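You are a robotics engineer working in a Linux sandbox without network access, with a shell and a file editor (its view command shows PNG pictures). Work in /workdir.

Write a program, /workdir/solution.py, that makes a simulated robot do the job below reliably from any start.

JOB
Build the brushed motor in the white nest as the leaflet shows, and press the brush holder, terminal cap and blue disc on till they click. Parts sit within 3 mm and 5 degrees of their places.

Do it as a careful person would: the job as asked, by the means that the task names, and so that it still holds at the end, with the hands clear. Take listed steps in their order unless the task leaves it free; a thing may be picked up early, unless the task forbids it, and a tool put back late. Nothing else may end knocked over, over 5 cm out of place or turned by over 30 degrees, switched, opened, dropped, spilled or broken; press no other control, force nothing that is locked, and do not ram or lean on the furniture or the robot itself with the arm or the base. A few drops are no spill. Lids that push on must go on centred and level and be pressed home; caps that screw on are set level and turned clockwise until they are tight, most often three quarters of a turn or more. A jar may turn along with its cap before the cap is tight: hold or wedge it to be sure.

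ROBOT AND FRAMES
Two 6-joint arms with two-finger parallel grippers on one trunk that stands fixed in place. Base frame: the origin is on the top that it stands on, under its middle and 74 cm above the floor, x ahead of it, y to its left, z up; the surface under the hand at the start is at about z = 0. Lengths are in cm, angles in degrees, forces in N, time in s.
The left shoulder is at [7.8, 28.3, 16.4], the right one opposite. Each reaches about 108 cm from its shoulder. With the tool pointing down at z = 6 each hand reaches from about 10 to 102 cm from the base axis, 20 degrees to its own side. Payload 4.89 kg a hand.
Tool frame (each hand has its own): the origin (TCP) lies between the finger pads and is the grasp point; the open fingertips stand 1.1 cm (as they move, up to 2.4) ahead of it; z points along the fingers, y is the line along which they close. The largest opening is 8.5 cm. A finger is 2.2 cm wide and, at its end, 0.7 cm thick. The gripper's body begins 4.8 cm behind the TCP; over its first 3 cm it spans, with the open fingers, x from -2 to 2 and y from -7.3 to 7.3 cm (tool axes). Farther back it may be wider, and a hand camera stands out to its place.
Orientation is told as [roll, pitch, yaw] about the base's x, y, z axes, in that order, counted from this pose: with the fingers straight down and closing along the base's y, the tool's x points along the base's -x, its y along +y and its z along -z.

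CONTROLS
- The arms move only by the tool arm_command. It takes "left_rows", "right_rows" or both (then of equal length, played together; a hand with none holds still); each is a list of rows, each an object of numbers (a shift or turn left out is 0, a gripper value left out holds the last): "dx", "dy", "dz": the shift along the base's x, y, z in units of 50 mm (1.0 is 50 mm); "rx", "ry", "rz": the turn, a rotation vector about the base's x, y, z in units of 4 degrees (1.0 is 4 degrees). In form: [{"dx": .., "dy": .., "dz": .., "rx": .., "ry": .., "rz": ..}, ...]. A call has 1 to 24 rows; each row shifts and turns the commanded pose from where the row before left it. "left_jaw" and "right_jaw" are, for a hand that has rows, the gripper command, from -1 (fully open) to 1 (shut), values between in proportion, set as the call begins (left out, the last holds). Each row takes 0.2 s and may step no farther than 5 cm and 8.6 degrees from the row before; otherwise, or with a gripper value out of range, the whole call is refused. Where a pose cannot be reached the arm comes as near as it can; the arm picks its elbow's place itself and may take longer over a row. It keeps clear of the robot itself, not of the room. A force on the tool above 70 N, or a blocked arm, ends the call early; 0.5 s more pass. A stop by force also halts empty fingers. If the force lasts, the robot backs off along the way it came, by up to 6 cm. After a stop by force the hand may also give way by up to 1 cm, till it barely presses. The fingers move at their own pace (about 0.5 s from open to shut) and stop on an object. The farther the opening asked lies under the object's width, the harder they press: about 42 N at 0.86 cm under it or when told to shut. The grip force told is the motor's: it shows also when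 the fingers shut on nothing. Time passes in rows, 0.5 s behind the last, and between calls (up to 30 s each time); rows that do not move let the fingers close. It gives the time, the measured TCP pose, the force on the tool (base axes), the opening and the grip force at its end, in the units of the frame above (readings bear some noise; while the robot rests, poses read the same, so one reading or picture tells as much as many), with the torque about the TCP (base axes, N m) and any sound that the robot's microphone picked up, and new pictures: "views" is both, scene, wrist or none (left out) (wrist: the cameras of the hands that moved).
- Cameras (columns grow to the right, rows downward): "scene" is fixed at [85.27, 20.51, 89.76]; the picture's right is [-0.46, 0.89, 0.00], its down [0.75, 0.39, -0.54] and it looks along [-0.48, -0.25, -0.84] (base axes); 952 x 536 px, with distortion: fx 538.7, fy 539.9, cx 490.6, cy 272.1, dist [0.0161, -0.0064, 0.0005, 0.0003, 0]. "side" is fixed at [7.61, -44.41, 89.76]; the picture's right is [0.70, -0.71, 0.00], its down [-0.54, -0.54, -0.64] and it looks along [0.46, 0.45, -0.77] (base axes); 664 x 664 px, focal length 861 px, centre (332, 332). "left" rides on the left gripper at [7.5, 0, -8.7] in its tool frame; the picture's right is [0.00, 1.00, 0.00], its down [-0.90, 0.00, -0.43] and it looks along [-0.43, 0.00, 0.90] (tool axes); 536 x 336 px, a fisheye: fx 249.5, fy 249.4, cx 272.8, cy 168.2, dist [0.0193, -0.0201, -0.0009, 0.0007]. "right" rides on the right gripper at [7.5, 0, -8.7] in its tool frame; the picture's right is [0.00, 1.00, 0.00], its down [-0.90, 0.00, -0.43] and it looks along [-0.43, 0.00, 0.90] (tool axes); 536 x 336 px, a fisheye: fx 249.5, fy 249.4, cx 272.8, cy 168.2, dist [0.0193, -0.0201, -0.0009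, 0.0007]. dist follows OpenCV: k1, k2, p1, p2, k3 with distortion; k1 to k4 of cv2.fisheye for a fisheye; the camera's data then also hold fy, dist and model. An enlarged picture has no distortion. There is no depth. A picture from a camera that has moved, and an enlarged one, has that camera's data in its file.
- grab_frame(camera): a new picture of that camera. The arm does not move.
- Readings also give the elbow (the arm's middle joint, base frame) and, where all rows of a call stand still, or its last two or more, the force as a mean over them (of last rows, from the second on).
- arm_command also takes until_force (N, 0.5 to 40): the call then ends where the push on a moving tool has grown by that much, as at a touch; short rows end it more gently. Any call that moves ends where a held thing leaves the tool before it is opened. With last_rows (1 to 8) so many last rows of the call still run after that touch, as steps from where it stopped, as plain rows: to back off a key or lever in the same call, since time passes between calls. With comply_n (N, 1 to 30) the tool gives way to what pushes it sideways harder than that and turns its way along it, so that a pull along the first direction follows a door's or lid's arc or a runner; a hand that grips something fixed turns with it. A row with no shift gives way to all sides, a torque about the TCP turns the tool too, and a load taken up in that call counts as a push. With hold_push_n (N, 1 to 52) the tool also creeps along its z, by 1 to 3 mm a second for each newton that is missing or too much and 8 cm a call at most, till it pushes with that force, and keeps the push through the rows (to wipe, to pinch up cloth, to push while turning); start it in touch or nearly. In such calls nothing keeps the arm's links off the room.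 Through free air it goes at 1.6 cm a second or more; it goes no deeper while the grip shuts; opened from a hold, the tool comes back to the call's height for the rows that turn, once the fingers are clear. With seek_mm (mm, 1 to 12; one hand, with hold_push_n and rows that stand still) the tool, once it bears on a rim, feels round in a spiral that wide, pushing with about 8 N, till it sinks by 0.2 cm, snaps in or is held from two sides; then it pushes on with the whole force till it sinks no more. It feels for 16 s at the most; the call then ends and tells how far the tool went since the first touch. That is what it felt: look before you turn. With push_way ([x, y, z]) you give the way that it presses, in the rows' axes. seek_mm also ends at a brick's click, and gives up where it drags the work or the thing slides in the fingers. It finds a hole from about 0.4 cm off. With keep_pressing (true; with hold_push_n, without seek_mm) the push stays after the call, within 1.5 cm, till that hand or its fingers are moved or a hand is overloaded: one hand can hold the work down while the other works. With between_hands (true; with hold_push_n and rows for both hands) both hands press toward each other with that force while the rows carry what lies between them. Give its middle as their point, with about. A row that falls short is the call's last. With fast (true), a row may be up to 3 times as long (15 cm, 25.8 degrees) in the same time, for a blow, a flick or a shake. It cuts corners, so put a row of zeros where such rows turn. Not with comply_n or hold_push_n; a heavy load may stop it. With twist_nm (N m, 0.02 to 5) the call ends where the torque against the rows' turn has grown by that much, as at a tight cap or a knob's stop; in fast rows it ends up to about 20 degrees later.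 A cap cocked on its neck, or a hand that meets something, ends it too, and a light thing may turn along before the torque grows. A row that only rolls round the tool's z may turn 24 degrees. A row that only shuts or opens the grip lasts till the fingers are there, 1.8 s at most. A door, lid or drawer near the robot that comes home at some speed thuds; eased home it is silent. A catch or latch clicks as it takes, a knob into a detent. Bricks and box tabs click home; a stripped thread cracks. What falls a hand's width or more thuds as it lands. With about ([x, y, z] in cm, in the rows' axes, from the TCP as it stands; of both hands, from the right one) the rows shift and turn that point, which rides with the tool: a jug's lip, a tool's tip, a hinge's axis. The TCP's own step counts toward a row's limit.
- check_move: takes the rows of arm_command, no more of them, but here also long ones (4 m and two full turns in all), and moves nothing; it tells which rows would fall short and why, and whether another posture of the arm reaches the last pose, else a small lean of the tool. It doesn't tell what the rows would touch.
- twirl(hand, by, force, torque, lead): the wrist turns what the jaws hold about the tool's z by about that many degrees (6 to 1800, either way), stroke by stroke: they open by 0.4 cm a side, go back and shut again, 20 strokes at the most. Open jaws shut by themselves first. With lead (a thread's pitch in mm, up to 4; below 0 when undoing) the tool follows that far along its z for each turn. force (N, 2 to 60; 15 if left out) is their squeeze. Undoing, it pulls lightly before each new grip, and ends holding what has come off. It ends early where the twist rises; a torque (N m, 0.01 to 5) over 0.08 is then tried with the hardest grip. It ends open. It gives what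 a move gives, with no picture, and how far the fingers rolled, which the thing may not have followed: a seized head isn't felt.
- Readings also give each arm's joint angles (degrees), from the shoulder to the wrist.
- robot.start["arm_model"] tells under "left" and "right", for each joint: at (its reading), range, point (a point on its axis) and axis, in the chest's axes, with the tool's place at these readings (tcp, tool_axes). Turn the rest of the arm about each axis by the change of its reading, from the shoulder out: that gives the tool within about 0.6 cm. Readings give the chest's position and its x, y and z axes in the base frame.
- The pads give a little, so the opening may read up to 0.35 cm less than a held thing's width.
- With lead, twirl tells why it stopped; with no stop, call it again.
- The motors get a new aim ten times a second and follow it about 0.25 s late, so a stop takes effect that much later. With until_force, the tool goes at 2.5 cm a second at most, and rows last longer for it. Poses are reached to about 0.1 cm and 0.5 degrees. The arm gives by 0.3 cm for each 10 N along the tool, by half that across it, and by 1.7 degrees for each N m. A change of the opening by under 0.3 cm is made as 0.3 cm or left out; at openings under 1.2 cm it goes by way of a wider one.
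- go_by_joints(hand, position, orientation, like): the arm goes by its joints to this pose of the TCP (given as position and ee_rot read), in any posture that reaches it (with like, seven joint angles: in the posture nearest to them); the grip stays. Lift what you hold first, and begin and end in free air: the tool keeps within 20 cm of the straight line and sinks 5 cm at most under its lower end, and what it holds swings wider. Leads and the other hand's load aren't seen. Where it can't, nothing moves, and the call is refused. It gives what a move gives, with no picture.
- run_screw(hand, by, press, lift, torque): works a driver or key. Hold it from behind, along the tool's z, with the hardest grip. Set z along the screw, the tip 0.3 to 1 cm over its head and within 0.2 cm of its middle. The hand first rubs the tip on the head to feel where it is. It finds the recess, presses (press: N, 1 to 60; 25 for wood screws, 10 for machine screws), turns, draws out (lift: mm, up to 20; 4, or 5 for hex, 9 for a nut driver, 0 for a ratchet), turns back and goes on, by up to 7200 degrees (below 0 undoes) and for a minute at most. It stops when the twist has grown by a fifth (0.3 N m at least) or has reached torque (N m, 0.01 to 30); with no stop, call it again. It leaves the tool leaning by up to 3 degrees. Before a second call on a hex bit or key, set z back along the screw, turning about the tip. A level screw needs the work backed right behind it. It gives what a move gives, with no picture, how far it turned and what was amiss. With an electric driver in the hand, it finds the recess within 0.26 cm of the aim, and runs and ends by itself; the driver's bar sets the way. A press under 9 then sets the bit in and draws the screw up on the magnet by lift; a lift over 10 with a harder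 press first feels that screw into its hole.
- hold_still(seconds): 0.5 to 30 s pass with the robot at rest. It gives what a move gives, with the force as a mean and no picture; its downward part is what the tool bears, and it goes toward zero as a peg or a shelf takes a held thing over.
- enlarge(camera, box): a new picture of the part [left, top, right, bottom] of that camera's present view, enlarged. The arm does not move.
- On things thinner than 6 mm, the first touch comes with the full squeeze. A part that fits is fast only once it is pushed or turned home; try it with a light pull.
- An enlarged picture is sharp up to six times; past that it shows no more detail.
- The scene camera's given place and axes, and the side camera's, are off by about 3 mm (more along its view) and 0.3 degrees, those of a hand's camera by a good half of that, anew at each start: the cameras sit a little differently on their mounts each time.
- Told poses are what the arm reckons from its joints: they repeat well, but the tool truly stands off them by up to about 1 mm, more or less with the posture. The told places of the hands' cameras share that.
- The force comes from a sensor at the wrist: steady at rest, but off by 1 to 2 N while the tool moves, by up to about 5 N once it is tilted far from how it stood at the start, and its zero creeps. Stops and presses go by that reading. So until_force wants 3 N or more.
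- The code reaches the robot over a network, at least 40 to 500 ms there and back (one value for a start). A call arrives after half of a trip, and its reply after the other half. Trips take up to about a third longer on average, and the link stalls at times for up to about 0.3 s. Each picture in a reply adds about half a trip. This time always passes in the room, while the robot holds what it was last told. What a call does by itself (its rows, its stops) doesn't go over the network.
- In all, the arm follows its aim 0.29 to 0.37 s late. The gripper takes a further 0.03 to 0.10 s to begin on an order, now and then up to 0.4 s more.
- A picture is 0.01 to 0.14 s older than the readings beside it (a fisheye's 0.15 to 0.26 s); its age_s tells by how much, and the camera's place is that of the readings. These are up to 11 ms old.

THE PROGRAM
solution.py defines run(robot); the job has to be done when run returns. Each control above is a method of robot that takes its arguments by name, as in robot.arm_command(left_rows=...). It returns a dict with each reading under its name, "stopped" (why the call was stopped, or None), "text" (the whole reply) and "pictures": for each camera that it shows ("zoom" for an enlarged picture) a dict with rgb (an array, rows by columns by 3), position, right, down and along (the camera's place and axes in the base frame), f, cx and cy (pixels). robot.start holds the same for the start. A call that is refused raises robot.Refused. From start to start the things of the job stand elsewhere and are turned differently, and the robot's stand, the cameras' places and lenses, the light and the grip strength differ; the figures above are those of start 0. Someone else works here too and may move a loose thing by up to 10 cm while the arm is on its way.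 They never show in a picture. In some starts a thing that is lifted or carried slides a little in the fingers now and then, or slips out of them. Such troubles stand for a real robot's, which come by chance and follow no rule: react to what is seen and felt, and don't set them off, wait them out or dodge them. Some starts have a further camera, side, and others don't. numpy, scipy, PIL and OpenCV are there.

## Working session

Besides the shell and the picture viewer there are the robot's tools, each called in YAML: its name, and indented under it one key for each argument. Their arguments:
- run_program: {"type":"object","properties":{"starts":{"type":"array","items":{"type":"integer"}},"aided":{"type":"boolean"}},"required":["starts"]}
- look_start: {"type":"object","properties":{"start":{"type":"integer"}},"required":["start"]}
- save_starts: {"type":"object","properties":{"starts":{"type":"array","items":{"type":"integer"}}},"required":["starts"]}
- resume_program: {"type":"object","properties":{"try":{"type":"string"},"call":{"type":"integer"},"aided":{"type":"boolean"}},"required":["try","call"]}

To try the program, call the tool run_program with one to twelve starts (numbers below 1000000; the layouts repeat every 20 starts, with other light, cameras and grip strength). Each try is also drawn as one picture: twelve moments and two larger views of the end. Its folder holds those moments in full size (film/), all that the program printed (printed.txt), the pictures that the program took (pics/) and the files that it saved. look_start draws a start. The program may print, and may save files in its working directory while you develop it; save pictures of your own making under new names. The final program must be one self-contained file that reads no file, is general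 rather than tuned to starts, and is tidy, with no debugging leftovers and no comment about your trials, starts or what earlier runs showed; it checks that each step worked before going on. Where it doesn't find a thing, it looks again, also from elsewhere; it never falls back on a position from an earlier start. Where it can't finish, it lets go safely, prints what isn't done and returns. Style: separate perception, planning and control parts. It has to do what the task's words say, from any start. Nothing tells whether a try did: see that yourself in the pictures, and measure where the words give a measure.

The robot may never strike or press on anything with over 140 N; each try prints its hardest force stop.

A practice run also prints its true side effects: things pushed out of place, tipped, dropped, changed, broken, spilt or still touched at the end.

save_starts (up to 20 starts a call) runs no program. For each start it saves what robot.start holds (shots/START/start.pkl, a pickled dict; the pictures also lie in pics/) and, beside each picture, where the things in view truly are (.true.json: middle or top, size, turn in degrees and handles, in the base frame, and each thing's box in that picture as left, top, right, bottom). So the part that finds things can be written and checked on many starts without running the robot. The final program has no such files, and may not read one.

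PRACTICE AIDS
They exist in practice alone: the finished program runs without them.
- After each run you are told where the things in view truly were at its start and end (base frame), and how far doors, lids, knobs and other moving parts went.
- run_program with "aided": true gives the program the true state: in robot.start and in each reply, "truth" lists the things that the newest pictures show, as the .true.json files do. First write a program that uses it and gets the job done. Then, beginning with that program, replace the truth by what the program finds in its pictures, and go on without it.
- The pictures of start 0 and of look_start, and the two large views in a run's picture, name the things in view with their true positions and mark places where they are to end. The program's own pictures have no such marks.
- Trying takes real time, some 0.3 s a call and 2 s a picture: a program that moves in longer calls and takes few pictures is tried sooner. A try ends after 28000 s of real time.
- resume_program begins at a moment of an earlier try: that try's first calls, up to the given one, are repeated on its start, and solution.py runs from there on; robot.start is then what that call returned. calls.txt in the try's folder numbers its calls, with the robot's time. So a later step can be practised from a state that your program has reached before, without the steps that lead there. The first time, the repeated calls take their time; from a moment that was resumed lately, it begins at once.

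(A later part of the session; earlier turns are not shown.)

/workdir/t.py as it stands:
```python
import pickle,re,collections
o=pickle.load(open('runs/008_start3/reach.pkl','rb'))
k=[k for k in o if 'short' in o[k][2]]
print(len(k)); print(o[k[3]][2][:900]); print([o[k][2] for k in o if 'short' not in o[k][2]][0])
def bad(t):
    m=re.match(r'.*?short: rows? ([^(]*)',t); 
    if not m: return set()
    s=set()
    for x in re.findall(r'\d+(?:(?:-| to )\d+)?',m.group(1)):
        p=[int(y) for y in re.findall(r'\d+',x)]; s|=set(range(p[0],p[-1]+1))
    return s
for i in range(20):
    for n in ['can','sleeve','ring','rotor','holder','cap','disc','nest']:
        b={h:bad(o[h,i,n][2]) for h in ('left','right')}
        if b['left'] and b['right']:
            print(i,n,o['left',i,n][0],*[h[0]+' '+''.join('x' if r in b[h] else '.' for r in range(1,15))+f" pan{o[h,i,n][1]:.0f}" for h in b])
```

```bash
cd /workdir; cat >> t.py <<'E'
print()
for k in o:
    if 'short' in o[k][2]:
        h=k[0]; b=bad(o[k][2]); import numpy as np
        print(k,o[k][0],round(np.hypot(o[k][0][0]-6,o[k][0][1]-(42 if h=='left' else -42)),1),''.join('x' if r in b else '.' for r in range(1,15)),o[k][2].split('(',1)[1][:150].replace('the arm would meet','').replace('no clear posture reaches the last pose from here','NOPOST').replace('degrees','d'))
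E
python3 t.py | tail -34
```

```text
('left', 1, 'sleeve') [2.3, 19.4] 22.9 .xxxxxxxxxxxxx row 2:  the robot's body; short by 3.6 cm and 0.0 d; NOPOST; it does with the tool t
('left', 2, 'ring') [25.7, 31.6] 22.3 .xxxxxxxxxxxxx row 2:  the robot's body; short by 4.5 cm and 0.0 d; NOPOST; it does with the tool t
('left', 5, 'sleeve') [17.5, 19.8] 25.0 ..x....xxxxxxx row 3:  the robot's body; short by 0.0 cm and 156.0 d; another posture of the arm reaches the last pose)
('left', 6, 'sleeve') [19.1, 31.3] 16.9 .xxxxxxxxxxxxx row 2:  the robot's body; short by 13.6 cm and 0.0 d; NOPOST; it does with the tool 
('left', 6, 'cap') [1.3, -14.5] 56.7 .xxxxxxxxxxxxx row 2:  the robot's body; short by 9.8 cm and 0.0 d; NOPOST; it does with the tool t
('left', 7, 'cap') [27.7, -34.2] 79.2 x............. row 1:  the other arm; short by 4.6 cm and 2.0 d; another posture of the arm reaches the last pose)
('left', 10, 'sleeve') [27.4, 37.0] 22.0 .xxxxxxxxxxxxx row 2:  the robot's body; short by 7.3 cm and 0.0 d; NOPOST; it does with the tool t
('left', 10, 'ring') [12.4, 22.8] 20.2 .xxxxxxxxxxxxx row 2:  the robot's body; short by 9.1 cm and 0.0 d; NOPOST; it does with the tool t
('left', 11, 'holder') [2.9, -27.2] 69.3 ..xxxxx...xxxx row 3:  the robot's body; short by 0.0 cm and 117.0 d; NOPOST; it does with the tool
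('left', 11, 'cap') [-0.8, -12.6] 55.0 .xxxxxxxxxxxxx row 2:  the robot's body; short by 16.9 cm and 0.0 d; NOPOST; it does with the tool 
('left', 13, 'can') [11.1, 22.3] 20.3 .xxxxxxxxxxxxx row 2:  the robot's body; short by 8.0 cm and 0.0 d; NOPOST; it does with the tool t
('left', 13, 'sleeve') [19.0, 28.2] 19.0 .xxxxxxxxxxxxx row 2:  the robot's body; short by 12.4 cm and 0.0 d; NOPOST; it does with the tool 
('left', 14, 'sleeve') [10.6, 28.1] 14.6 xxxxxxxxxxxxxx row 1:  the robot's body; short by 1.5 cm and 2.0 d; NOPOST; it does with the tool t
('left', 14, 'ring') [25.9, 36.9] 20.5 .xxxxxxxxxxxxx row 2:  the robot's body; short by 8.7 cm and 0.0 d; NOPOST; it does with the tool t
('left', 15, 'can') [14.9, 24.0] 20.1 .xxxxxxxxxxxxx row 2:  the robot's body; short by 8.3 cm and 0.0 d; NOPOST; it does with the tool t
('left', 15, 'disc') [0.0, 11.7] 30.9 .............x row 14:  the robot's body; short by 0.0 cm and 14.0 d; another posture of the arm reaches the last pose)
('left', 17, 'sleeve') [20.7, 33.0] 17.2 .xxxxxxxxxxxxx row 2:  the robot's body; short by 13.5 cm and 0.0 d; NOPOST; it does with the tool 
('left', 18, 'can') [19.3, 23.3] 22.9 ..xxxxxxxxxxxx row 3:  the robot's body; short by 0.0 cm and 163.0 d; another posture of the arm reaches the last pose)
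('left', 19, 'sleeve') [18.7, 31.7] 16.4 .xxxxxxxxxxxxx row 2:  the robot's body; short by 13.9 cm and 0.0 d; NOPOST; it does with the tool 
('right', 2, 'ring') [25.7, 31.6] 76.2 x............. row 1:  the other arm; short by 2.8 cm and 2.0 d; another posture of the arm reaches the last pose)
('right', 4, 'disc') [9.4, -17.6] 24.6 .xxxxxxxxxxxxx row 2:  the robot's body; short by 0.5 cm and 0.0 d; NOPOST; it does with the tool t
('right', 6, 'sleeve') [19.1, 31.3] 74.5 xxxxxxxxxxxxxx row 1:  the other arm; short by 2.4 cm and 2.0 d; NOPOST; it does with the tool turn
('right', 7, 'cap') [27.7, -34.2] 23.1 .xxxxxxxxxxxxx row 2:  the robot's body; short by 2.3 cm and 0.0 d; NOPOST; it does with the tool t
('right', 8, 'ring') [28.4, 33.3] 78.6 x............. row 1:  the other arm; short by 2.0 cm and 1.0 d; another posture of the arm reaches the last pose)
('right', 10, 'sleeve') [27.4, 37.0] 81.8 xx............ row 1:  the other arm; short by 9.3 cm and 4.0 d; another posture of the arm reaches the last pose)
('right', 11, 'holder') [2.9, -27.2] 15.1 xxxxxxxxxxxxxx row 1:  the robot's body; short by 1.4 cm and 0.0 d; NOPOST)
('right', 12, 'sleeve') [32.8, 40.2] 86.5 x............. row 1:  the other arm; short by 5.5 cm and 2.0 d; another posture of the arm reaches the last pose)
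('right', 14, 'sleeve') [10.6, 28.1] 70.3 ..xxxxxx..xxxx row 3:  the robot's body; short by 0.0 cm and 157.0 d; NOPOST; it does with the tool
('right', 14, 'ring') [25.9, 36.9] 81.4 xx............ row 1:  the other arm; short by 10.0 cm and 5.0 d; another posture of the arm reaches the last pose)
('right', 15, 'cap') [25.1, -27.6] 23.9 .xxxxxxxxxxxxx row 2:  the robot's body; short by 1.5 cm and 0.0 d; NOPOST; it does with the tool t
('right', 15, 'disc') [0.0, 11.7] 54.0 .xxxxxxxxxxxxx row 2:  the robot's body; short by 14.0 cm and 0.0 d; NOPOST; it does with the tool 
('right', 17, 'sleeve') [20.7, 33.0] 76.4 x.xxxxxxxxxxxx row 1:  the other arm; short by 6.1 cm and 4.0 d; another posture of the arm reaches the last pose)
('right', 18, 'holder') [25.0, -27.3] 24.0 .xxxxxxxxxxxxx row 2:  the robot's body; short by 1.1 cm and 0.0 d; NOPOST; it does with the tool t
('right', 19, 'sleeve') [18.7, 31.7] 74.8 xxxxxxxxxxx..x row 1:  the other arm; short by 3.1 cm and 2.0 d; NOPOST; it does with the tool turn
```

View /tmp/m1.png

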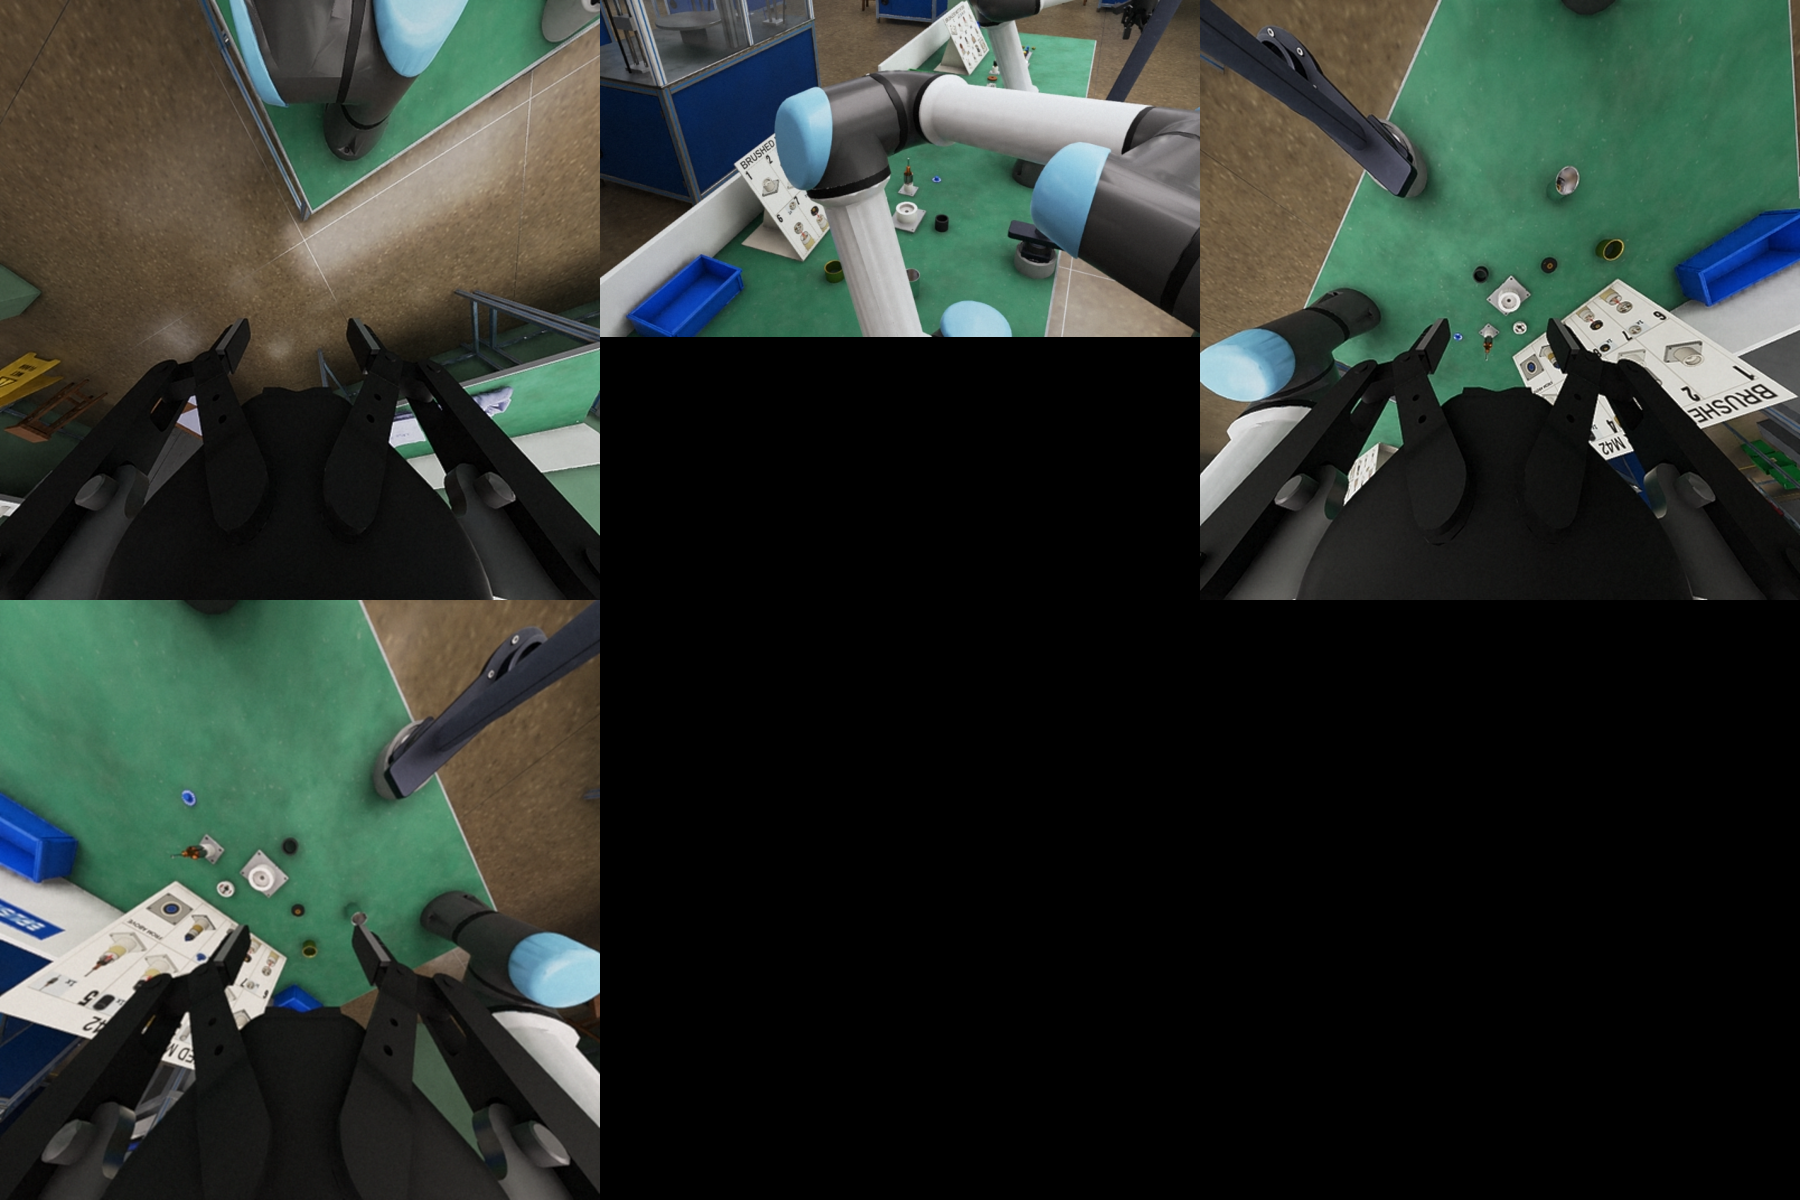

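```bash
cd /workdir
mkdir -p src; cat > build.sh <<'E'
#!/bin/bash
cd /workdir; python3 - "$@" <<'P'
import sys,glob
s='\n\n'.join(open(f).read().rstrip('\n')+'\n' for f in sorted(glob.glob('src/p*.py'))+sys.argv[1:])
open('solution.py','w').write(s)
compile(s,'solution.py','exec')
P
E
chmod +x build.sh
cat > src/p1_model.py <<'E'
"""Builds the brushed motor M42 in its nest, in the order of the leaflet.

Lengths are in cm, angles in degrees and forces in N; places are in the base frame.
The file has five parts: model, perception, planning, control and the job itself.
"""
import math
from dataclasses import dataclass, field, replace

import cv2
import numpy as np
from scipy import ndimage
from scipy.optimize import least_squares
from scipy.spatial.transform import Rotation

# ======================================================================================
# Model: frames, the robot's measures and the parts' measures
# ======================================================================================

UP = np.array([0.0, 0.0, 1.0])
FINGERS_DOWN = np.diag([-1.0, 1.0, -1.0])
SIDES = {"left": 1, "right": -1}
FULL_OPENING = 8.5
FINGER_HALF_WIDTH = 1.1
WRIST_OFFSET = 13.3  # how far the tool stands beside the plane in which an arm folds


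def turn(vector):
    """The rotation matrix of a rotation vector in degrees."""
    return Rotation.from_rotvec(np.radians(vector)).as_matrix()


def turn_between(start, end):
    """The rotation vector that takes one set of axes to another."""
    return np.degrees(Rotation.from_matrix(end @ start.T).as_rotvec())


def swing_onto(start, end):
    """The shortest rotation that takes one unit vector to another."""
    normal = np.cross(start, end)
    sine = np.linalg.norm(normal)
    if sine < 1e-9:
        return np.eye(3) if start @ end > 0 else turn([180, 0, 0])
    return turn(normal / sine * math.degrees(math.atan2(sine, start @ end)))


def wrap(angle, period=360.0):
    return (angle + period / 2) % period - period / 2


def heading(angle):
    return np.array([math.cos(math.radians(angle)), math.sin(math.radians(angle)), 0.0])


def bearing(vector):
    return math.degrees(math.atan2(vector[1], vector[0]))


def tool_axes(yaw, pitch=0.0):
    """The tool pointing down, leaning by pitch about its closing line and turned by yaw."""
    return turn([0, 0, yaw]) @ turn([0, pitch, 0]) @ FINGERS_DOWN


def tip_reach(opening):
    """How far the fingertips stand ahead of the TCP; they swing on 5.7 cm links."""
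    return math.sqrt(5.715 ** 2 - (opening / 2 - 0.5) ** 2) - 3.26


@dataclass
class Pose:
    """A place and three axes (the matrix's columns)."""
    p: np.ndarray
    R: np.ndarray = field(default_factory=lambda: np.eye(3))

    def __post_init__(self):
        self.p = np.array(self.p, float)

    def __matmul__(self, other):
        return Pose(self.p + self.R @ other.p, self.R @ other.R)

    def inverse(self):
        return Pose(-self.R.T @ self.p, self.R.T)

    def to_outer(self, points):
        return np.asarray(points) @ self.R.T + self.p

    def to_inner(self, points):
        return (np.asarray(points) - self.p) @ self.R

    def shifted(self, shift):
        return Pose(self.p + shift, self.R)

    def at_height(self, z):
        return Pose([self.p[0], self.p[1], z], self.R)

    def toward(self, other, share):
        return Pose(self.p + share * (other.p - self.p),
                    turn(share * turn_between(self.R, other.R)) @ self.R)

    @property
    def yaw(self):
        """The turn about the vertical, read from the y axis."""
        return bearing(self.R[:, 1]) - 90

    @property
    def tilt(self):
        """The angle between the z axis and the vertical."""
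        return math.degrees(math.acos(np.clip(self.R[2, 2], -1, 1)))
E
cat > src/p4_control.py <<'E'
# ======================================================================================
# Control: moving, gripping and taking pictures
# ======================================================================================

ROW_SHIFT, ROW_TURN, MOST_ROWS = 5.0, 4.0, 24  # the rows' units, and rows in a call


def row(shift=(0, 0, 0), rotation=(0, 0, 0)):
    values = [*np.divide(shift, ROW_SHIFT), *np.divide(rotation, ROW_TURN)]
    return dict(zip(("dx", "dy", "dz", "rx", "ry", "rz"), map(float, values)))


def rows_between(start, end, step, turn_step):
    shift, rotation = end.p - start.p, turn_between(start.R, end.R)
    count = math.ceil(max(np.linalg.norm(shift) / step, np.linalg.norm(rotation) / turn_step, 1))
    return [row(shift / count, rotation / count)] * count


class Arm:
    """One arm with its gripper and its camera."""

    def __init__(self, robot, side):
        self.robot, self.side = robot, side
        self.base = np.array([*robot.start["arm_model"][side]["point"][0][:2], 0.0])
        self.reading = robot.start
        self.aim = self.pose
        self.lens = robot.start["pictures"][side]
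        self.camera_on_tool = self.pose.inverse() @ camera_pose(self.lens)
        self.mount_error = Pose([0, 0, 0])
        self.heard = []

    @property
    def pose(self):
        angles = self.reading[f"{self.side}_ee_rot"]
        axes = Rotation.from_euler("xyz", angles, degrees=True).as_matrix() @ FINGERS_DOWN
        return Pose(self.reading[f"{self.side}_position"], axes)

    @property
    def opening(self):
        return self.reading[f"{self.side}_opening"]

    @property
    def force(self):
        return np.array(self.reading[f"{self.side}_contact_force"])

    def command(self, rows, opening=None, **options):
        """Sends one call and keeps track of the commanded pose; returns why it stopped."""
        if opening is not None:
            options[f"{self.side}_jaw"] = float(np.clip(1 - 2 * opening / FULL_OPENING, -1, 1))
        self.reading = self.robot.arm_command(**{f"{self.side}_rows": rows}, **options)
        self.heard += [line for line in self.reading["text"].splitlines() if "heard" in line]
        for r in rows:
            self.aim = Pose(self.aim.p + ROW_SHIFT * np.array([r["dx"], r["dy"], r["dz"]]),
                            turn(ROW_TURN * np.array([r["rx"], r["ry"], r["rz"]])) @ self.aim.R)
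        # The joints land a little beside their aim, so small differences are averaged.
        measured = self.pose
        gap = measured.p - self.aim.p
        twist = np.linalg.norm(turn_between(self.aim.R, measured.R))
        self.aim = Pose(self.aim.p + gap * np.where(abs(gap) < 0.15, 0.3, 1.0),
                        self.aim.toward(measured, 0.3 if twist < 1 else 1.0).R)
        return self.reading["stopped"]

    def follow(self, path, step=4.0, opening=None, rest_between=True):
        """Goes through the poses in free air and comes to rest; returns whether it arrived."""
        rows, here = [], self.aim
        for pose in path:
            rows += rows_between(here, pose, step, 8.0) + [row()] * rest_between
            here = pose
        rows.append(row())
        for first in range(0, len(rows), MOST_ROWS):
            if self.command(rows[first:first + MOST_ROWS], opening):
                return False
        return np.linalg.norm(self.pose.p - path[-1].p) < 0.5

    def can_follow(self, path):
        """Whether the arm reaches all of the path without meeting the robot itself."""
        rows, here = [], self.aim
        for pose in path:
            rows += rows_between(here, pose, 200.0, 180.0)
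            here = pose
        try:
            reply = self.robot.check_move(**{f"{self.side}_rows": rows})
        except self.robot.Refused:
            return False
        return "fall short" not in reply["text"]

    def feel_to(self, pose, force):
        """Goes straight to the pose until something pushes back; returns whether it did."""
        length = np.linalg.norm(pose.p - self.aim.p)
        rows = rows_between(self.aim, pose, max(0.25, length / (MOST_ROWS - 1)), 2.0)
        return bool(self.command(rows, until_force=force))

    def set_opening(self, opening):
        self.command([row()], opening)

    def picture(self, u, v, half):
        """An enlarged view; u, v and half are tangents of angles from the camera's axis."""
        height, width = self.lens["rgb"].shape[:2]
        ends = lens_pixels(self.lens, np.array([[u - half, v], [u + half, v]]))
        left = float(np.clip(ends[0, 0], 0, width - 20))
        right = float(np.clip(ends[1, 0], left + 16, width))
        middle = float(np.clip(ends[:, 1].mean(), 6, height - 6))
        reply = self.robot.enlarge(camera=self.side, box=[left, middle - 6, right, middle + 6])
        shot = reply["pictures"]["zoom"]
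        hand = camera_pose(shot) @ self.camera_on_tool.inverse()
        return View(shot, self.mount_error, hand, self.opening)

    def look_at(self, point, radius):
        """An enlarged view of a ball around the point."""
        x, y, z = (self.pose @ self.camera_on_tool).to_inner(point)
        return self.picture(x / z, y / z, radius * math.hypot(x, y, z) / z ** 2)

    def look_around(self):
        """A wide view of the bench under and around the hand."""
        return self.picture(0.0, -0.55, 0.72)
E
cat > src/p2_perception.py <<'E'
def camera_pose(shot):
    u, _, vt = np.linalg.svd(np.array([shot["right"], shot["down"], shot["along"]], float).T)
    return Pose(shot["position"], u @ vt)


def lens_pixels(lens, tangents):
    """Where directions fall in a hand camera's plain picture."""
    radius = np.linalg.norm(tangents, axis=-1, keepdims=True) + 1e-9
    if lens.get("model") == "fisheye":
        angle = np.arctan(radius)
        bent = angle * (1 + sum(k * angle ** (2 * i + 2) for i, k in enumerate(lens["dist"])))
        tangents = tangents * bent / radius
    return np.array([lens["cx"], lens["cy"]]) + lens["f"] * tangents


class View:
    def __init__(self, shot, mount_error, hand, opening):
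        self.shot, self.hand, self.opening = shot, hand, opening
E
cat > src/p3_planning.py <<'E'
def arm_polar(arm, point):
    """The arm's swing about its base, and its stretch, with the tool over the point."""
    offset = (np.asarray(point) - arm.base)[:2]
    distance = max(np.linalg.norm(offset), WRIST_OFFSET)
    swing = bearing(offset) + SIDES[arm.side] * math.degrees(math.asin(WRIST_OFFSET / distance))
    return swing, math.sqrt(distance ** 2 - WRIST_OFFSET ** 2)


def arc_path(arm, swing, stretch, height):
    """Poses that take the hand straight up, then round the arm's base."""
    swing0, stretch0 = arm_polar(arm, arm.aim.p)
    twist0 = wrap(arm.aim.yaw - swing0)
    path = [arm.aim.at_height(height)]
    count = math.ceil(max(abs(swing - swing0) / 4, abs(stretch - stretch0) / 2.5,
                          abs(swing - swing0 - twist0) / 7.5, 1))
    for share in np.linspace(0, 1, count + 1)[1:]:
        angle = swing0 + share * (swing - swing0)
        place = (arm.base + (stretch0 + share * (stretch - stretch0)) * heading(angle)
                 + WRIST_OFFSET * heading(angle - 90 * SIDES[arm.side]) + height * UP)
        path.append(Pose(place, tool_axes(angle + (1 - share) * twist0)))
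    return path
E
cat > dev_survey.py <<'E'
def run(robot):
    import pickle
    L,R=Arm(robot,'left'),Arm(robot,'right'); out=[]
    print(L.follow(arc_path(L,140,52,38),4.8,rest_between=False))
    R.follow([R.aim.at_height(35)])
    def shot(a,x,y,z,yaw):
        ok=a.can_follow([Pose([x,y,z],tool_axes(yaw))])
        print(a.side,x,y,ok)
        if ok:
            a.follow([Pose([x,y,z],tool_axes(yaw))]); v=a.look_around(); out.append(dict(side=a.side,shot=v.shot,hand=(v.hand.p,v.hand.R),opening=v.opening))
    for x,y in [(42,-18),(42,18),(22,20),(24,-14)]: shot(R,x,y,34,0)
    T={t['name']:t for t in robot.start['truth']}
    T.update({t['name']:t for t in robot.grab_frame(camera='right')['truth']})
    R.follow(arc_path(R,-140,52,38),4.8,rest_between=False)
    L.follow(arc_path(L,*arm_polar(L,[32,0,0]),38),4.8,rest_between=False)
    shot(L,22,-20,34,0)
    pickle.dump(dict(views=out,truth=T),open('survey.pkl','wb'))
E
./build.sh dev_survey.py
```

```text
(no output)
```

run_program:
  starts: [20,21,22,23,24,25,26,27,28,29,30,31]
  aided: true

```text
start 20: the program ran to its end; ended at 46 s after 23 calls; force stops 0; side effects: none; picture: runs/009_start20/film.png
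truly, at the start (base frame, cm): large motor can middle [35.1, 8.8, 3.0], turned 99.0 degrees; flux sleeve middle [32.1, 18.2, 1.6], turned -115.0 degrees; ferrite magnet ring middle [27.8, 10.4, 1.8], turned -4.0 degrees; large wound rotor middle [37.0, -14.0, 6.3], turned -90.0 degrees; brush holder middle [42.7, -0.4, 0.8], turned 31.0 degrees; terminal cap middle [24.7, -12.1, 0.8], turned 26.0 degrees; speed sensor disc middle [31.2, -11.8, 0.7], turned 100.0 degrees; parts bin middle [65.5, 48.0, 3.0], turned -93.0 degrees; leaflet middle [57.8, 7.1, 13.3], turned -88.0 degrees; parts bin middle [65.5, -48.0, 3.0], turned -87.0 degrees
truly, at the end (base frame, cm): large motor can middle [35.1, 8.8, 3.0], turned 99.0 degrees; flux sleeve middle [32.1, 18.2, 1.6], turned -115.0 degrees; ferrite magnet ring middle [27.8, 10.4, 1.8], turned -4.0 degrees; large wound rotor middle [37.0, -14.0, 6.3], turned -90.0 degrees; brush holder middle [42.7, -0.4, 0.8], turned 31.0 degrees; terminal cap middle [24.7, -12.1, 0.8], turned 26.0 degrees; speed sensor disc middle [31.2, -11.8, 0.7], turned 100.0 degrees
True
right 42 -18 True
right 42 18 True
right 22 20 True
right 24 -14 True
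left 22 -20 True

start 21: the program ran to its end; ended at 47 s after 23 calls; force stops 0; side effects: none; picture: runs/009_start21/film.png
truly, at the start (base frame, cm): large motor can middle [29.6, 18.9, 3.0], turned -96.0 degrees; flux sleeve middle [2.3, 19.4, 1.6], turned 63.0 degrees; ferrite magnet ring middle [19.2, 3.9, 1.8], turned -146.0 degrees; large wound rotor middle [27.0, 1.0, 6.3], turned -90.0 degrees; brush holder middle [11.0, -4.1, 0.8], turned 175.0 degrees; terminal cap middle [24.2, -7.8, 0.8], turned -169.0 degrees; speed sensor disc middle [32.5, 11.5, 0.7], turned -118.0 degrees; leaflet middle [49.9, 7.2, 13.3], turned -84.0 degrees; parts bin middle [55.5, 63.0, 3.0], turned -93.0 degrees; parts bin middle [55.5, -33.0, 3.0], turned -87.0 degrees
truly, at the end (base frame, cm): large motor can middle [29.6, 18.9, 3.0], turned -96.0 degrees; flux sleeve middle [2.3, 19.4, 1.6], turned 63.0 degrees; ferrite magnet ring middle [19.2, 3.9, 1.8], turned -146.0 degrees; large wound rotor middle [27.0, 1.0, 6.3], turned -90.0 degrees; brush holder middle [11.0, -4.1, 0.8], turned 175.0 degrees; terminal cap middle [24.2, -7.8, 0.8], turned -169.0 degrees; speed sensor disc middle [32.5, 11.5, 0.7], turned -118.0 degrees
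True
right 42 -18 True
right 42 18 True
right 22 20 True
right 24 -14 True
left 22 -20 True

start 22: the program ran to its end; ended at 46 s after 23 calls; force stops 0; side effects: none; picture: runs/009_start22/film.png
truly, at the start (base frame, cm): large motor can middle [20.3, 19.0, 3.0], turned 128.0 degrees; flux sleeve middle [10.7, 14.9, 1.6], turned -15.0 degrees; ferrite magnet ring middle [25.7, 31.6, 1.8], turned 60.0 degrees; large wound rotor middle [22.0, -9.0, 6.3], turned -90.0 degrees; brush holder middle [27.6, -1.9, 0.8], turned 37.0 degrees; terminal cap middle [22.6, -19.1, 0.8], turned -46.0 degrees; speed sensor disc middle [14.3, -5.1, 0.7], turned 23.0 degrees; leaflet middle [43.4, 4.2, 13.3], turned -94.0 degrees; parts bin middle [50.5, 53.0, 3.0], turned -93.0 degrees
truly, at the end (base frame, cm): large motor can middle [20.3, 19.0, 3.0], turned 128.0 degrees; flux sleeve middle [10.7, 14.9, 1.6], turned -15.0 degrees; ferrite magnet ring middle [25.7, 31.6, 1.8], turned 60.0 degrees; large wound rotor middle [22.0, -9.0, 6.3], turned -90.0 degrees; brush holder middle [27.6, -1.9, 0.8], turned 37.0 degrees; terminal cap middle [22.6, -19.1, 0.8], turned -46.0 degrees; speed sensor disc middle [14.3, -5.1, 0.7], turned 23.0 degrees; leaflet middle [43.4, 4.2, 13.3], turned -94.0 degrees
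True
right 42 -18 True
right 42 18 True
right 22 20 True
right 24 -14 True
left 22 -20 True

start 23: the program ran to its end; ended at 49 s after 23 calls; force stops 0; side effects: none; picture: runs/009_start23/film.png
truly, at the start (base frame, cm): large motor can middle [25.9, 20.4, 3.0], turned 95.0 degrees; flux sleeve middle [45.4, 22.1, 1.6], turned 94.0 degrees; ferrite magnet ring middle [26.5, -5.3, 1.8], turned 80.0 degrees; large wound rotor middle [42.0, -19.0, 6.3], turned -90.0 degrees; brush holder middle [47.8, -10.1, 0.8], turned -177.0 degrees; terminal cap middle [38.2, 9.2, 0.8], turned 17.0 degrees; speed sensor disc middle [35.6, -28.1, 0.7], turned 169.0 degrees; leaflet middle [65.5, -0.1, 13.3], turned -89.0 degrees; parts bin middle [70.5, 43.0, 3.0], turned -93.0 degrees
truly, at the end (base frame, cm): large motor can middle [25.9, 20.4, 3.0], turned 95.0 degrees; flux sleeve middle [45.4, 22.1, 1.6], turned 94.0 degrees; ferrite magnet ring middle [26.5, -5.3, 1.8], turned 80.0 degrees; large wound rotor middle [42.0, -19.0, 6.3], turned -90.0 degrees; brush holder middle [47.8, -10.1, 0.8], turned -177.0 degrees; terminal cap middle [38.2, 9.2, 0.8], turned 17.0 degrees; speed sensor disc middle [35.6, -28.1, 0.7], turned 169.0 degrees
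True
right 42 -18 True
right 42 18 True
right 22 20 True
right 24 -14 True
left 22 -20 True

start 24: the program ran to its end; ended at 51 s after 23 calls; force stops 0; side effects: none; picture: runs/009_start24/film.png
truly, at the start (base frame, cm): large motor can middle [26.0, -11.2, 3.0], turned -36.0 degrees; flux sleeve middle [24.4, 6.9, 1.6], turned -175.0 degrees; ferrite magnet ring middle [25.3, 15.1, 1.8], turned 26.0 degrees; large wound rotor middle [42.0, -19.0, 6.3], turned -90.0 degrees; brush holder middle [40.0, 7.2, 0.8], turned -88.0 degrees; terminal cap middle [47.9, -9.6, 0.8], turned 118.0 degrees; speed sensor disc middle [9.4, -17.6, 0.7], turned -30.0 degrees; leaflet middle [62.5, -8.1, 13.3], turned -89.0 degrees; parts bin middle [70.5, -53.0, 3.0], turned -87.0 degrees; parts bin middle [70.5, 43.0, 3.0], turned -93.0 degrees
truly, at the end (base frame, cm): large motor can middle [26.0, -11.2, 3.0], turned -36.0 degrees; flux sleeve middle [24.4, 6.9, 1.6], turned -175.0 degrees; ferrite magnet ring middle [25.3, 15.1, 1.8], turned 26.0 degrees; large wound rotor middle [42.0, -19.0, 6.3], turned -90.0 degrees; brush holder middle [40.0, 7.2, 0.8], turned -88.0 degrees; terminal cap middle [47.9, -9.6, 0.8], turned 118.0 degrees; speed sensor disc middle [9.4, -17.6, 0.7], turned -30.0 degrees
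True
right 42 -18 True
right 42 18 True
right 22 20 True
right 24 -14 True
left 22 -20 True

start 25: the program ran to its end; ended at 51 s after 23 calls; force stops 0; side effects: none; picture: runs/009_start25/film.png
truly, at the start (base frame, cm): large motor can middle [25.4, 22.8, 3.0], turned 71.0 degrees; flux sleeve middle [17.5, 19.8, 1.6], turned -5.0 degrees; ferrite magnet ring middle [11.4, 6.5, 1.8], turned 48.0 degrees; large wound rotor middle [27.0, -4.0, 6.3], turned -90.0 degrees; brush holder middle [34.2, -8.8, 0.8], turned -102.0 degrees; terminal cap middle [6.4, -10.3, 0.8], turned 141.0 degrees; speed sensor disc middle [14.3, -15.6, 0.7], turned 73.0 degrees; leaflet middle [41.8, 22.3, 13.3], turned -83.0 degrees; parts bin middle [55.5, -38.0, 3.0], turned -87.0 degrees; parts bin middle [55.5, 58.0, 3.0], turned -93.0 degrees
truly, at the end (base frame, cm): large motor can middle [25.4, 22.8, 3.0], turned 71.0 degrees; flux sleeve middle [17.5, 19.8, 1.6], turned -5.0 degrees; ferrite magnet ring middle [11.4, 6.5, 1.8], turned 48.0 degrees; large wound rotor middle [27.0, -4.0, 6.3], turned -90.0 degrees; brush holder middle [34.2, -8.8, 0.8], turned -102.0 degrees; terminal cap middle [6.4, -10.3, 0.8], turned 141.0 degrees; speed sensor disc middle [14.3, -15.6, 0.7], turned 73.0 degrees
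True
right 42 -18 True
right 42 18 True
right 22 20 True
right 24 -14 True
left 22 -20 True

start 26: the program ran to its end; ended at 45 s after 23 calls; force stops 0; side effects: none; picture: runs/009_start26/film.png
truly, at the start (base frame, cm): large motor can middle [18.1, 11.5, 3.0], turned -130.0 degrees; flux sleeve middle [19.1, 31.3, 1.6], turned -69.0 degrees; ferrite magnet ring middle [16.6, 21.1, 1.8], turned 170.0 degrees; large wound rotor middle [32.0, -9.0, 6.3], turned -90.0 degrees; brush holder middle [20.8, -20.6, 0.8], turned -168.0 degrees; terminal cap middle [1.3, -14.5, 0.8], turned 59.0 degrees; speed sensor disc middle [18.7, -6.8, 0.7], turned -140.0 degrees; parts bin middle [60.5, 53.0, 3.0], turned -93.0 degrees; leaflet middle [48.0, 5.6, 13.3], turned -85.0 degrees; parts bin middle [60.5, -43.0, 3.0], turned -87.0 degrees
truly, at the end (base frame, cm): large motor can middle [18.1, 11.5, 3.0], turned -130.0 degrees; flux sleeve middle [19.1, 31.3, 1.6], turned -69.0 degrees; ferrite magnet ring middle [16.6, 21.1, 1.8], turned 170.0 degrees; large wound rotor middle [32.0, -9.0, 6.3], turned -90.0 degrees; brush holder middle [20.8, -20.6, 0.8], turned -168.0 degrees; terminal cap middle [1.3, -14.5, 0.8], turned 59.0 degrees; speed sensor disc middle [18.7, -6.8, 0.7], turned -140.0 degrees; leaflet middle [48.0, 5.6, 13.3], turned -85.0 degrees
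True
right 42 -18 True
right 42 18 True
right 22 20 True
right 24 -14 True
left 22 -20 True

start 27: the program ran to its end; ended at 46 s after 23 calls; force stops 0; side effects: none; picture: runs/009_start27/film.png
truly, at the start (base frame, cm): large motor can middle [43.6, -7.8, 3.0], turned -126.0 degrees; flux sleeve middle [31.7, 10.2, 1.6], turned 94.0 degrees; ferrite magnet ring middle [35.9, 17.5, 1.8], turned 162.0 degrees; large wound rotor middle [42.0, -19.0, 6.3], turned -90.0 degrees; brush holder middle [13.5, 1.8, 0.8], turned -6.0 degrees; terminal cap middle [27.7, -34.2, 0.8], turned -85.0 degrees; speed sensor disc middle [25.4, 6.7, 0.7], turned -38.0 degrees; leaflet middle [63.2, 1.8, 13.3], turned -74.0 degrees; parts bin middle [70.5, 43.0, 3.0], turned -93.0 degrees
truly, at the end (base frame, cm): large motor can middle [43.6, -7.8, 3.0], turned -126.0 degrees; flux sleeve middle [31.7, 10.2, 1.6], turned 94.0 degrees; ferrite magnet ring middle [35.9, 17.5, 1.8], turned 162.0 degrees; large wound rotor middle [42.0, -19.0, 6.3], turned -90.0 degrees; brush holder middle [13.5, 1.8, 0.8], turned -6.0 degrees; terminal cap middle [27.7, -34.2, 0.8], turned -85.0 degrees; speed sensor disc middle [25.4, 6.7, 0.7], turned -38.0 degrees
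True
right 42 -18 True
right 42 18 True
right 22 20 True
right 24 -14 True
left 22 -20 True

start 28: the program ran to its end; ended at 54 s after 23 calls; force stops 0; side effects: none; picture: runs/009_start28/film.png
truly, at the start (base frame, cm): large motor can middle [27.6, -4.0, 3.0], turned -160.0 degrees; flux sleeve middle [38.5, 20.8, 1.6], turned 160.0 degrees; ferrite magnet ring middle [28.4, 33.3, 1.8], turned 169.0 degrees; large wound rotor middle [37.0, -4.0, 6.3], turned -90.0 degrees; brush holder middle [34.4, -21.7, 0.8], turned -58.0 degrees; terminal cap middle [41.7, 8.8, 0.8], turned 96.0 degrees; speed sensor disc middle [22.9, -13.7, 0.7], turned -43.0 degrees; leaflet middle [58.4, 13.2, 13.3], turned -96.0 degrees; parts bin middle [65.5, -38.0, 3.0], turned -87.0 degrees; parts bin middle [65.5, 58.0, 3.0], turned -93.0 degrees
truly, at the end (base frame, cm): large motor can middle [27.6, -4.0, 3.0], turned -160.0 degrees; flux sleeve middle [38.5, 20.8, 1.6], turned 160.0 degrees; ferrite magnet ring middle [28.4, 33.3, 1.8], turned 169.0 degrees; large wound rotor middle [37.0, -4.0, 6.3], turned -90.0 degrees; brush holder middle [34.4, -21.7, 0.8], turned -58.0 degrees; terminal cap middle [41.7, 8.8, 0.8], turned 96.0 degrees; speed sensor disc middle [22.9, -13.7, 0.7], turned -43.0 degrees
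True
right 42 -18 True
right 42 18 True
right 22 20 True
right 24 -14 True
left 22 -20 True

start 29: the program ran to its end; ended at 48 s after 23 calls; force stops 0; side effects: none; picture: runs/009_start29/film.png
truly, at the start (base frame, cm): large motor can middle [27.0, 7.1, 3.0], turned 180.0 degrees; flux sleeve middle [26.1, -12.4, 1.6], turned 13.0 degrees; ferrite magnet ring middle [20.5, -2.4, 1.8], turned 0.0 degrees; large wound rotor middle [42.0, -19.0, 6.3], turned -90.0 degrees; brush holder middle [49.3, 6.8, 0.8], turned -61.0 degrees; terminal cap middle [34.4, -30.6, 0.8], turned -49.0 degrees; speed sensor disc middle [41.6, 9.1, 0.7], turned 57.0 degrees; leaflet middle [66.1, -5.6, 13.3], turned -89.0 degrees; parts bin middle [70.5, 43.0, 3.0], turned -93.0 degrees
truly, at the end (base frame, cm): large motor can middle [27.0, 7.1, 3.0], turned 180.0 degrees; flux sleeve middle [26.1, -12.4, 1.6], turned 13.0 degrees; ferrite magnet ring middle [20.5, -2.4, 1.8], turned 0.0 degrees; large wound rotor middle [42.0, -19.0, 6.3], turned -90.0 degrees; brush holder middle [49.3, 6.8, 0.8], turned -61.0 degrees; terminal cap middle [34.4, -30.6, 0.8], turned -49.0 degrees; speed sensor disc middle [41.6, 9.1, 0.7], turned 57.0 degrees
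True
right 42 -18 True
right 42 18 True
right 22 20 True
right 24 -14 True
left 22 -20 True

start 30: the program ran to its end; ended at 51 s after 23 calls; force stops 0; side effects: none; picture: runs/009_start30/film.png
truly, at the start (base frame, cm): large motor can middle [29.4, 21.0, 3.0], turned 166.0 degrees; flux sleeve middle [27.4, 37.0, 1.6], turned -94.0 degrees; ferrite magnet ring middle [12.4, 22.8, 1.8], turned -124.0 degrees; large wound rotor middle [27.0, -4.0, 6.3], turned -90.0 degrees; brush holder middle [32.3, -12.2, 0.8], turned 142.0 degrees; terminal cap middle [21.9, -18.9, 0.8], turned 23.0 degrees; speed sensor disc middle [12.5, 16.0, 0.7], turned -101.0 degrees; leaflet middle [49.2, 10.5, 13.3], turned -91.0 degrees; parts bin middle [55.5, 58.0, 3.0], turned -93.0 degrees
truly, at the end (base frame, cm): large motor can middle [29.4, 21.0, 3.0], turned 166.0 degrees; flux sleeve middle [27.4, 37.0, 1.6], turned -94.0 degrees; ferrite magnet ring middle [12.4, 22.8, 1.8], turned -124.0 degrees; large wound rotor middle [27.0, -4.0, 6.3], turned -90.0 degrees; brush holder middle [32.3, -12.2, 0.8], turned 142.0 degrees; terminal cap middle [21.9, -18.9, 0.8], turned 23.0 degrees; speed sensor disc middle [12.5, 16.0, 0.7], turned -101.0 degrees
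True
right 42 -18 True
right 42 18 True
right 22 20 True
right 24 -14 True
left 22 -20 True

start 31: the program ran to its end; ended at 56 s after 23 calls; force stops 0; side effects: none; picture: runs/009_start31/film.png
truly, at the start (base frame, cm): large motor can middle [19.2, 20.7, 3.0], turned 100.0 degrees; flux sleeve middle [28.5, 19.2, 1.6], turned -28.0 degrees; ferrite magnet ring middle [28.4, 9.1, 1.8], turned -30.0 degrees; large wound rotor middle [27.0, -14.0, 6.3], turned -90.0 degrees; brush holder middle [2.9, -27.2, 0.8], turned 45.0 degrees; terminal cap middle [-0.8, -12.6, 0.8], turned -83.0 degrees; speed sensor disc middle [12.7, -10.6, 0.7], turned 153.0 degrees; leaflet middle [50.6, 7.6, 13.3], turned -95.0 degrees; parts bin middle [55.5, 48.0, 3.0], turned -93.0 degrees; parts bin middle [55.5, -48.0, 3.0], turned -87.0 degrees
truly, at the end (base frame, cm): large motor can middle [19.2, 20.7, 3.0], turned 100.0 degrees; flux sleeve middle [28.5, 19.2, 1.6], turned -28.0 degrees; ferrite magnet ring middle [28.4, 9.1, 1.8], turned -30.0 degrees; large wound rotor middle [27.0, -14.0, 6.3], turned -90.0 degrees; brush holder middle [2.9, -27.2, 0.8], turned 45.0 degrees; terminal cap middle [-0.8, -12.6, 0.8], turned -83.0 degrees; speed sensor disc middle [12.7, -10.6, 0.7], turned 153.0 degrees
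True
right 42 -18 True
right 42 18 True
right 22 20 True
right 24 -14 True
left 22 -20 True
```

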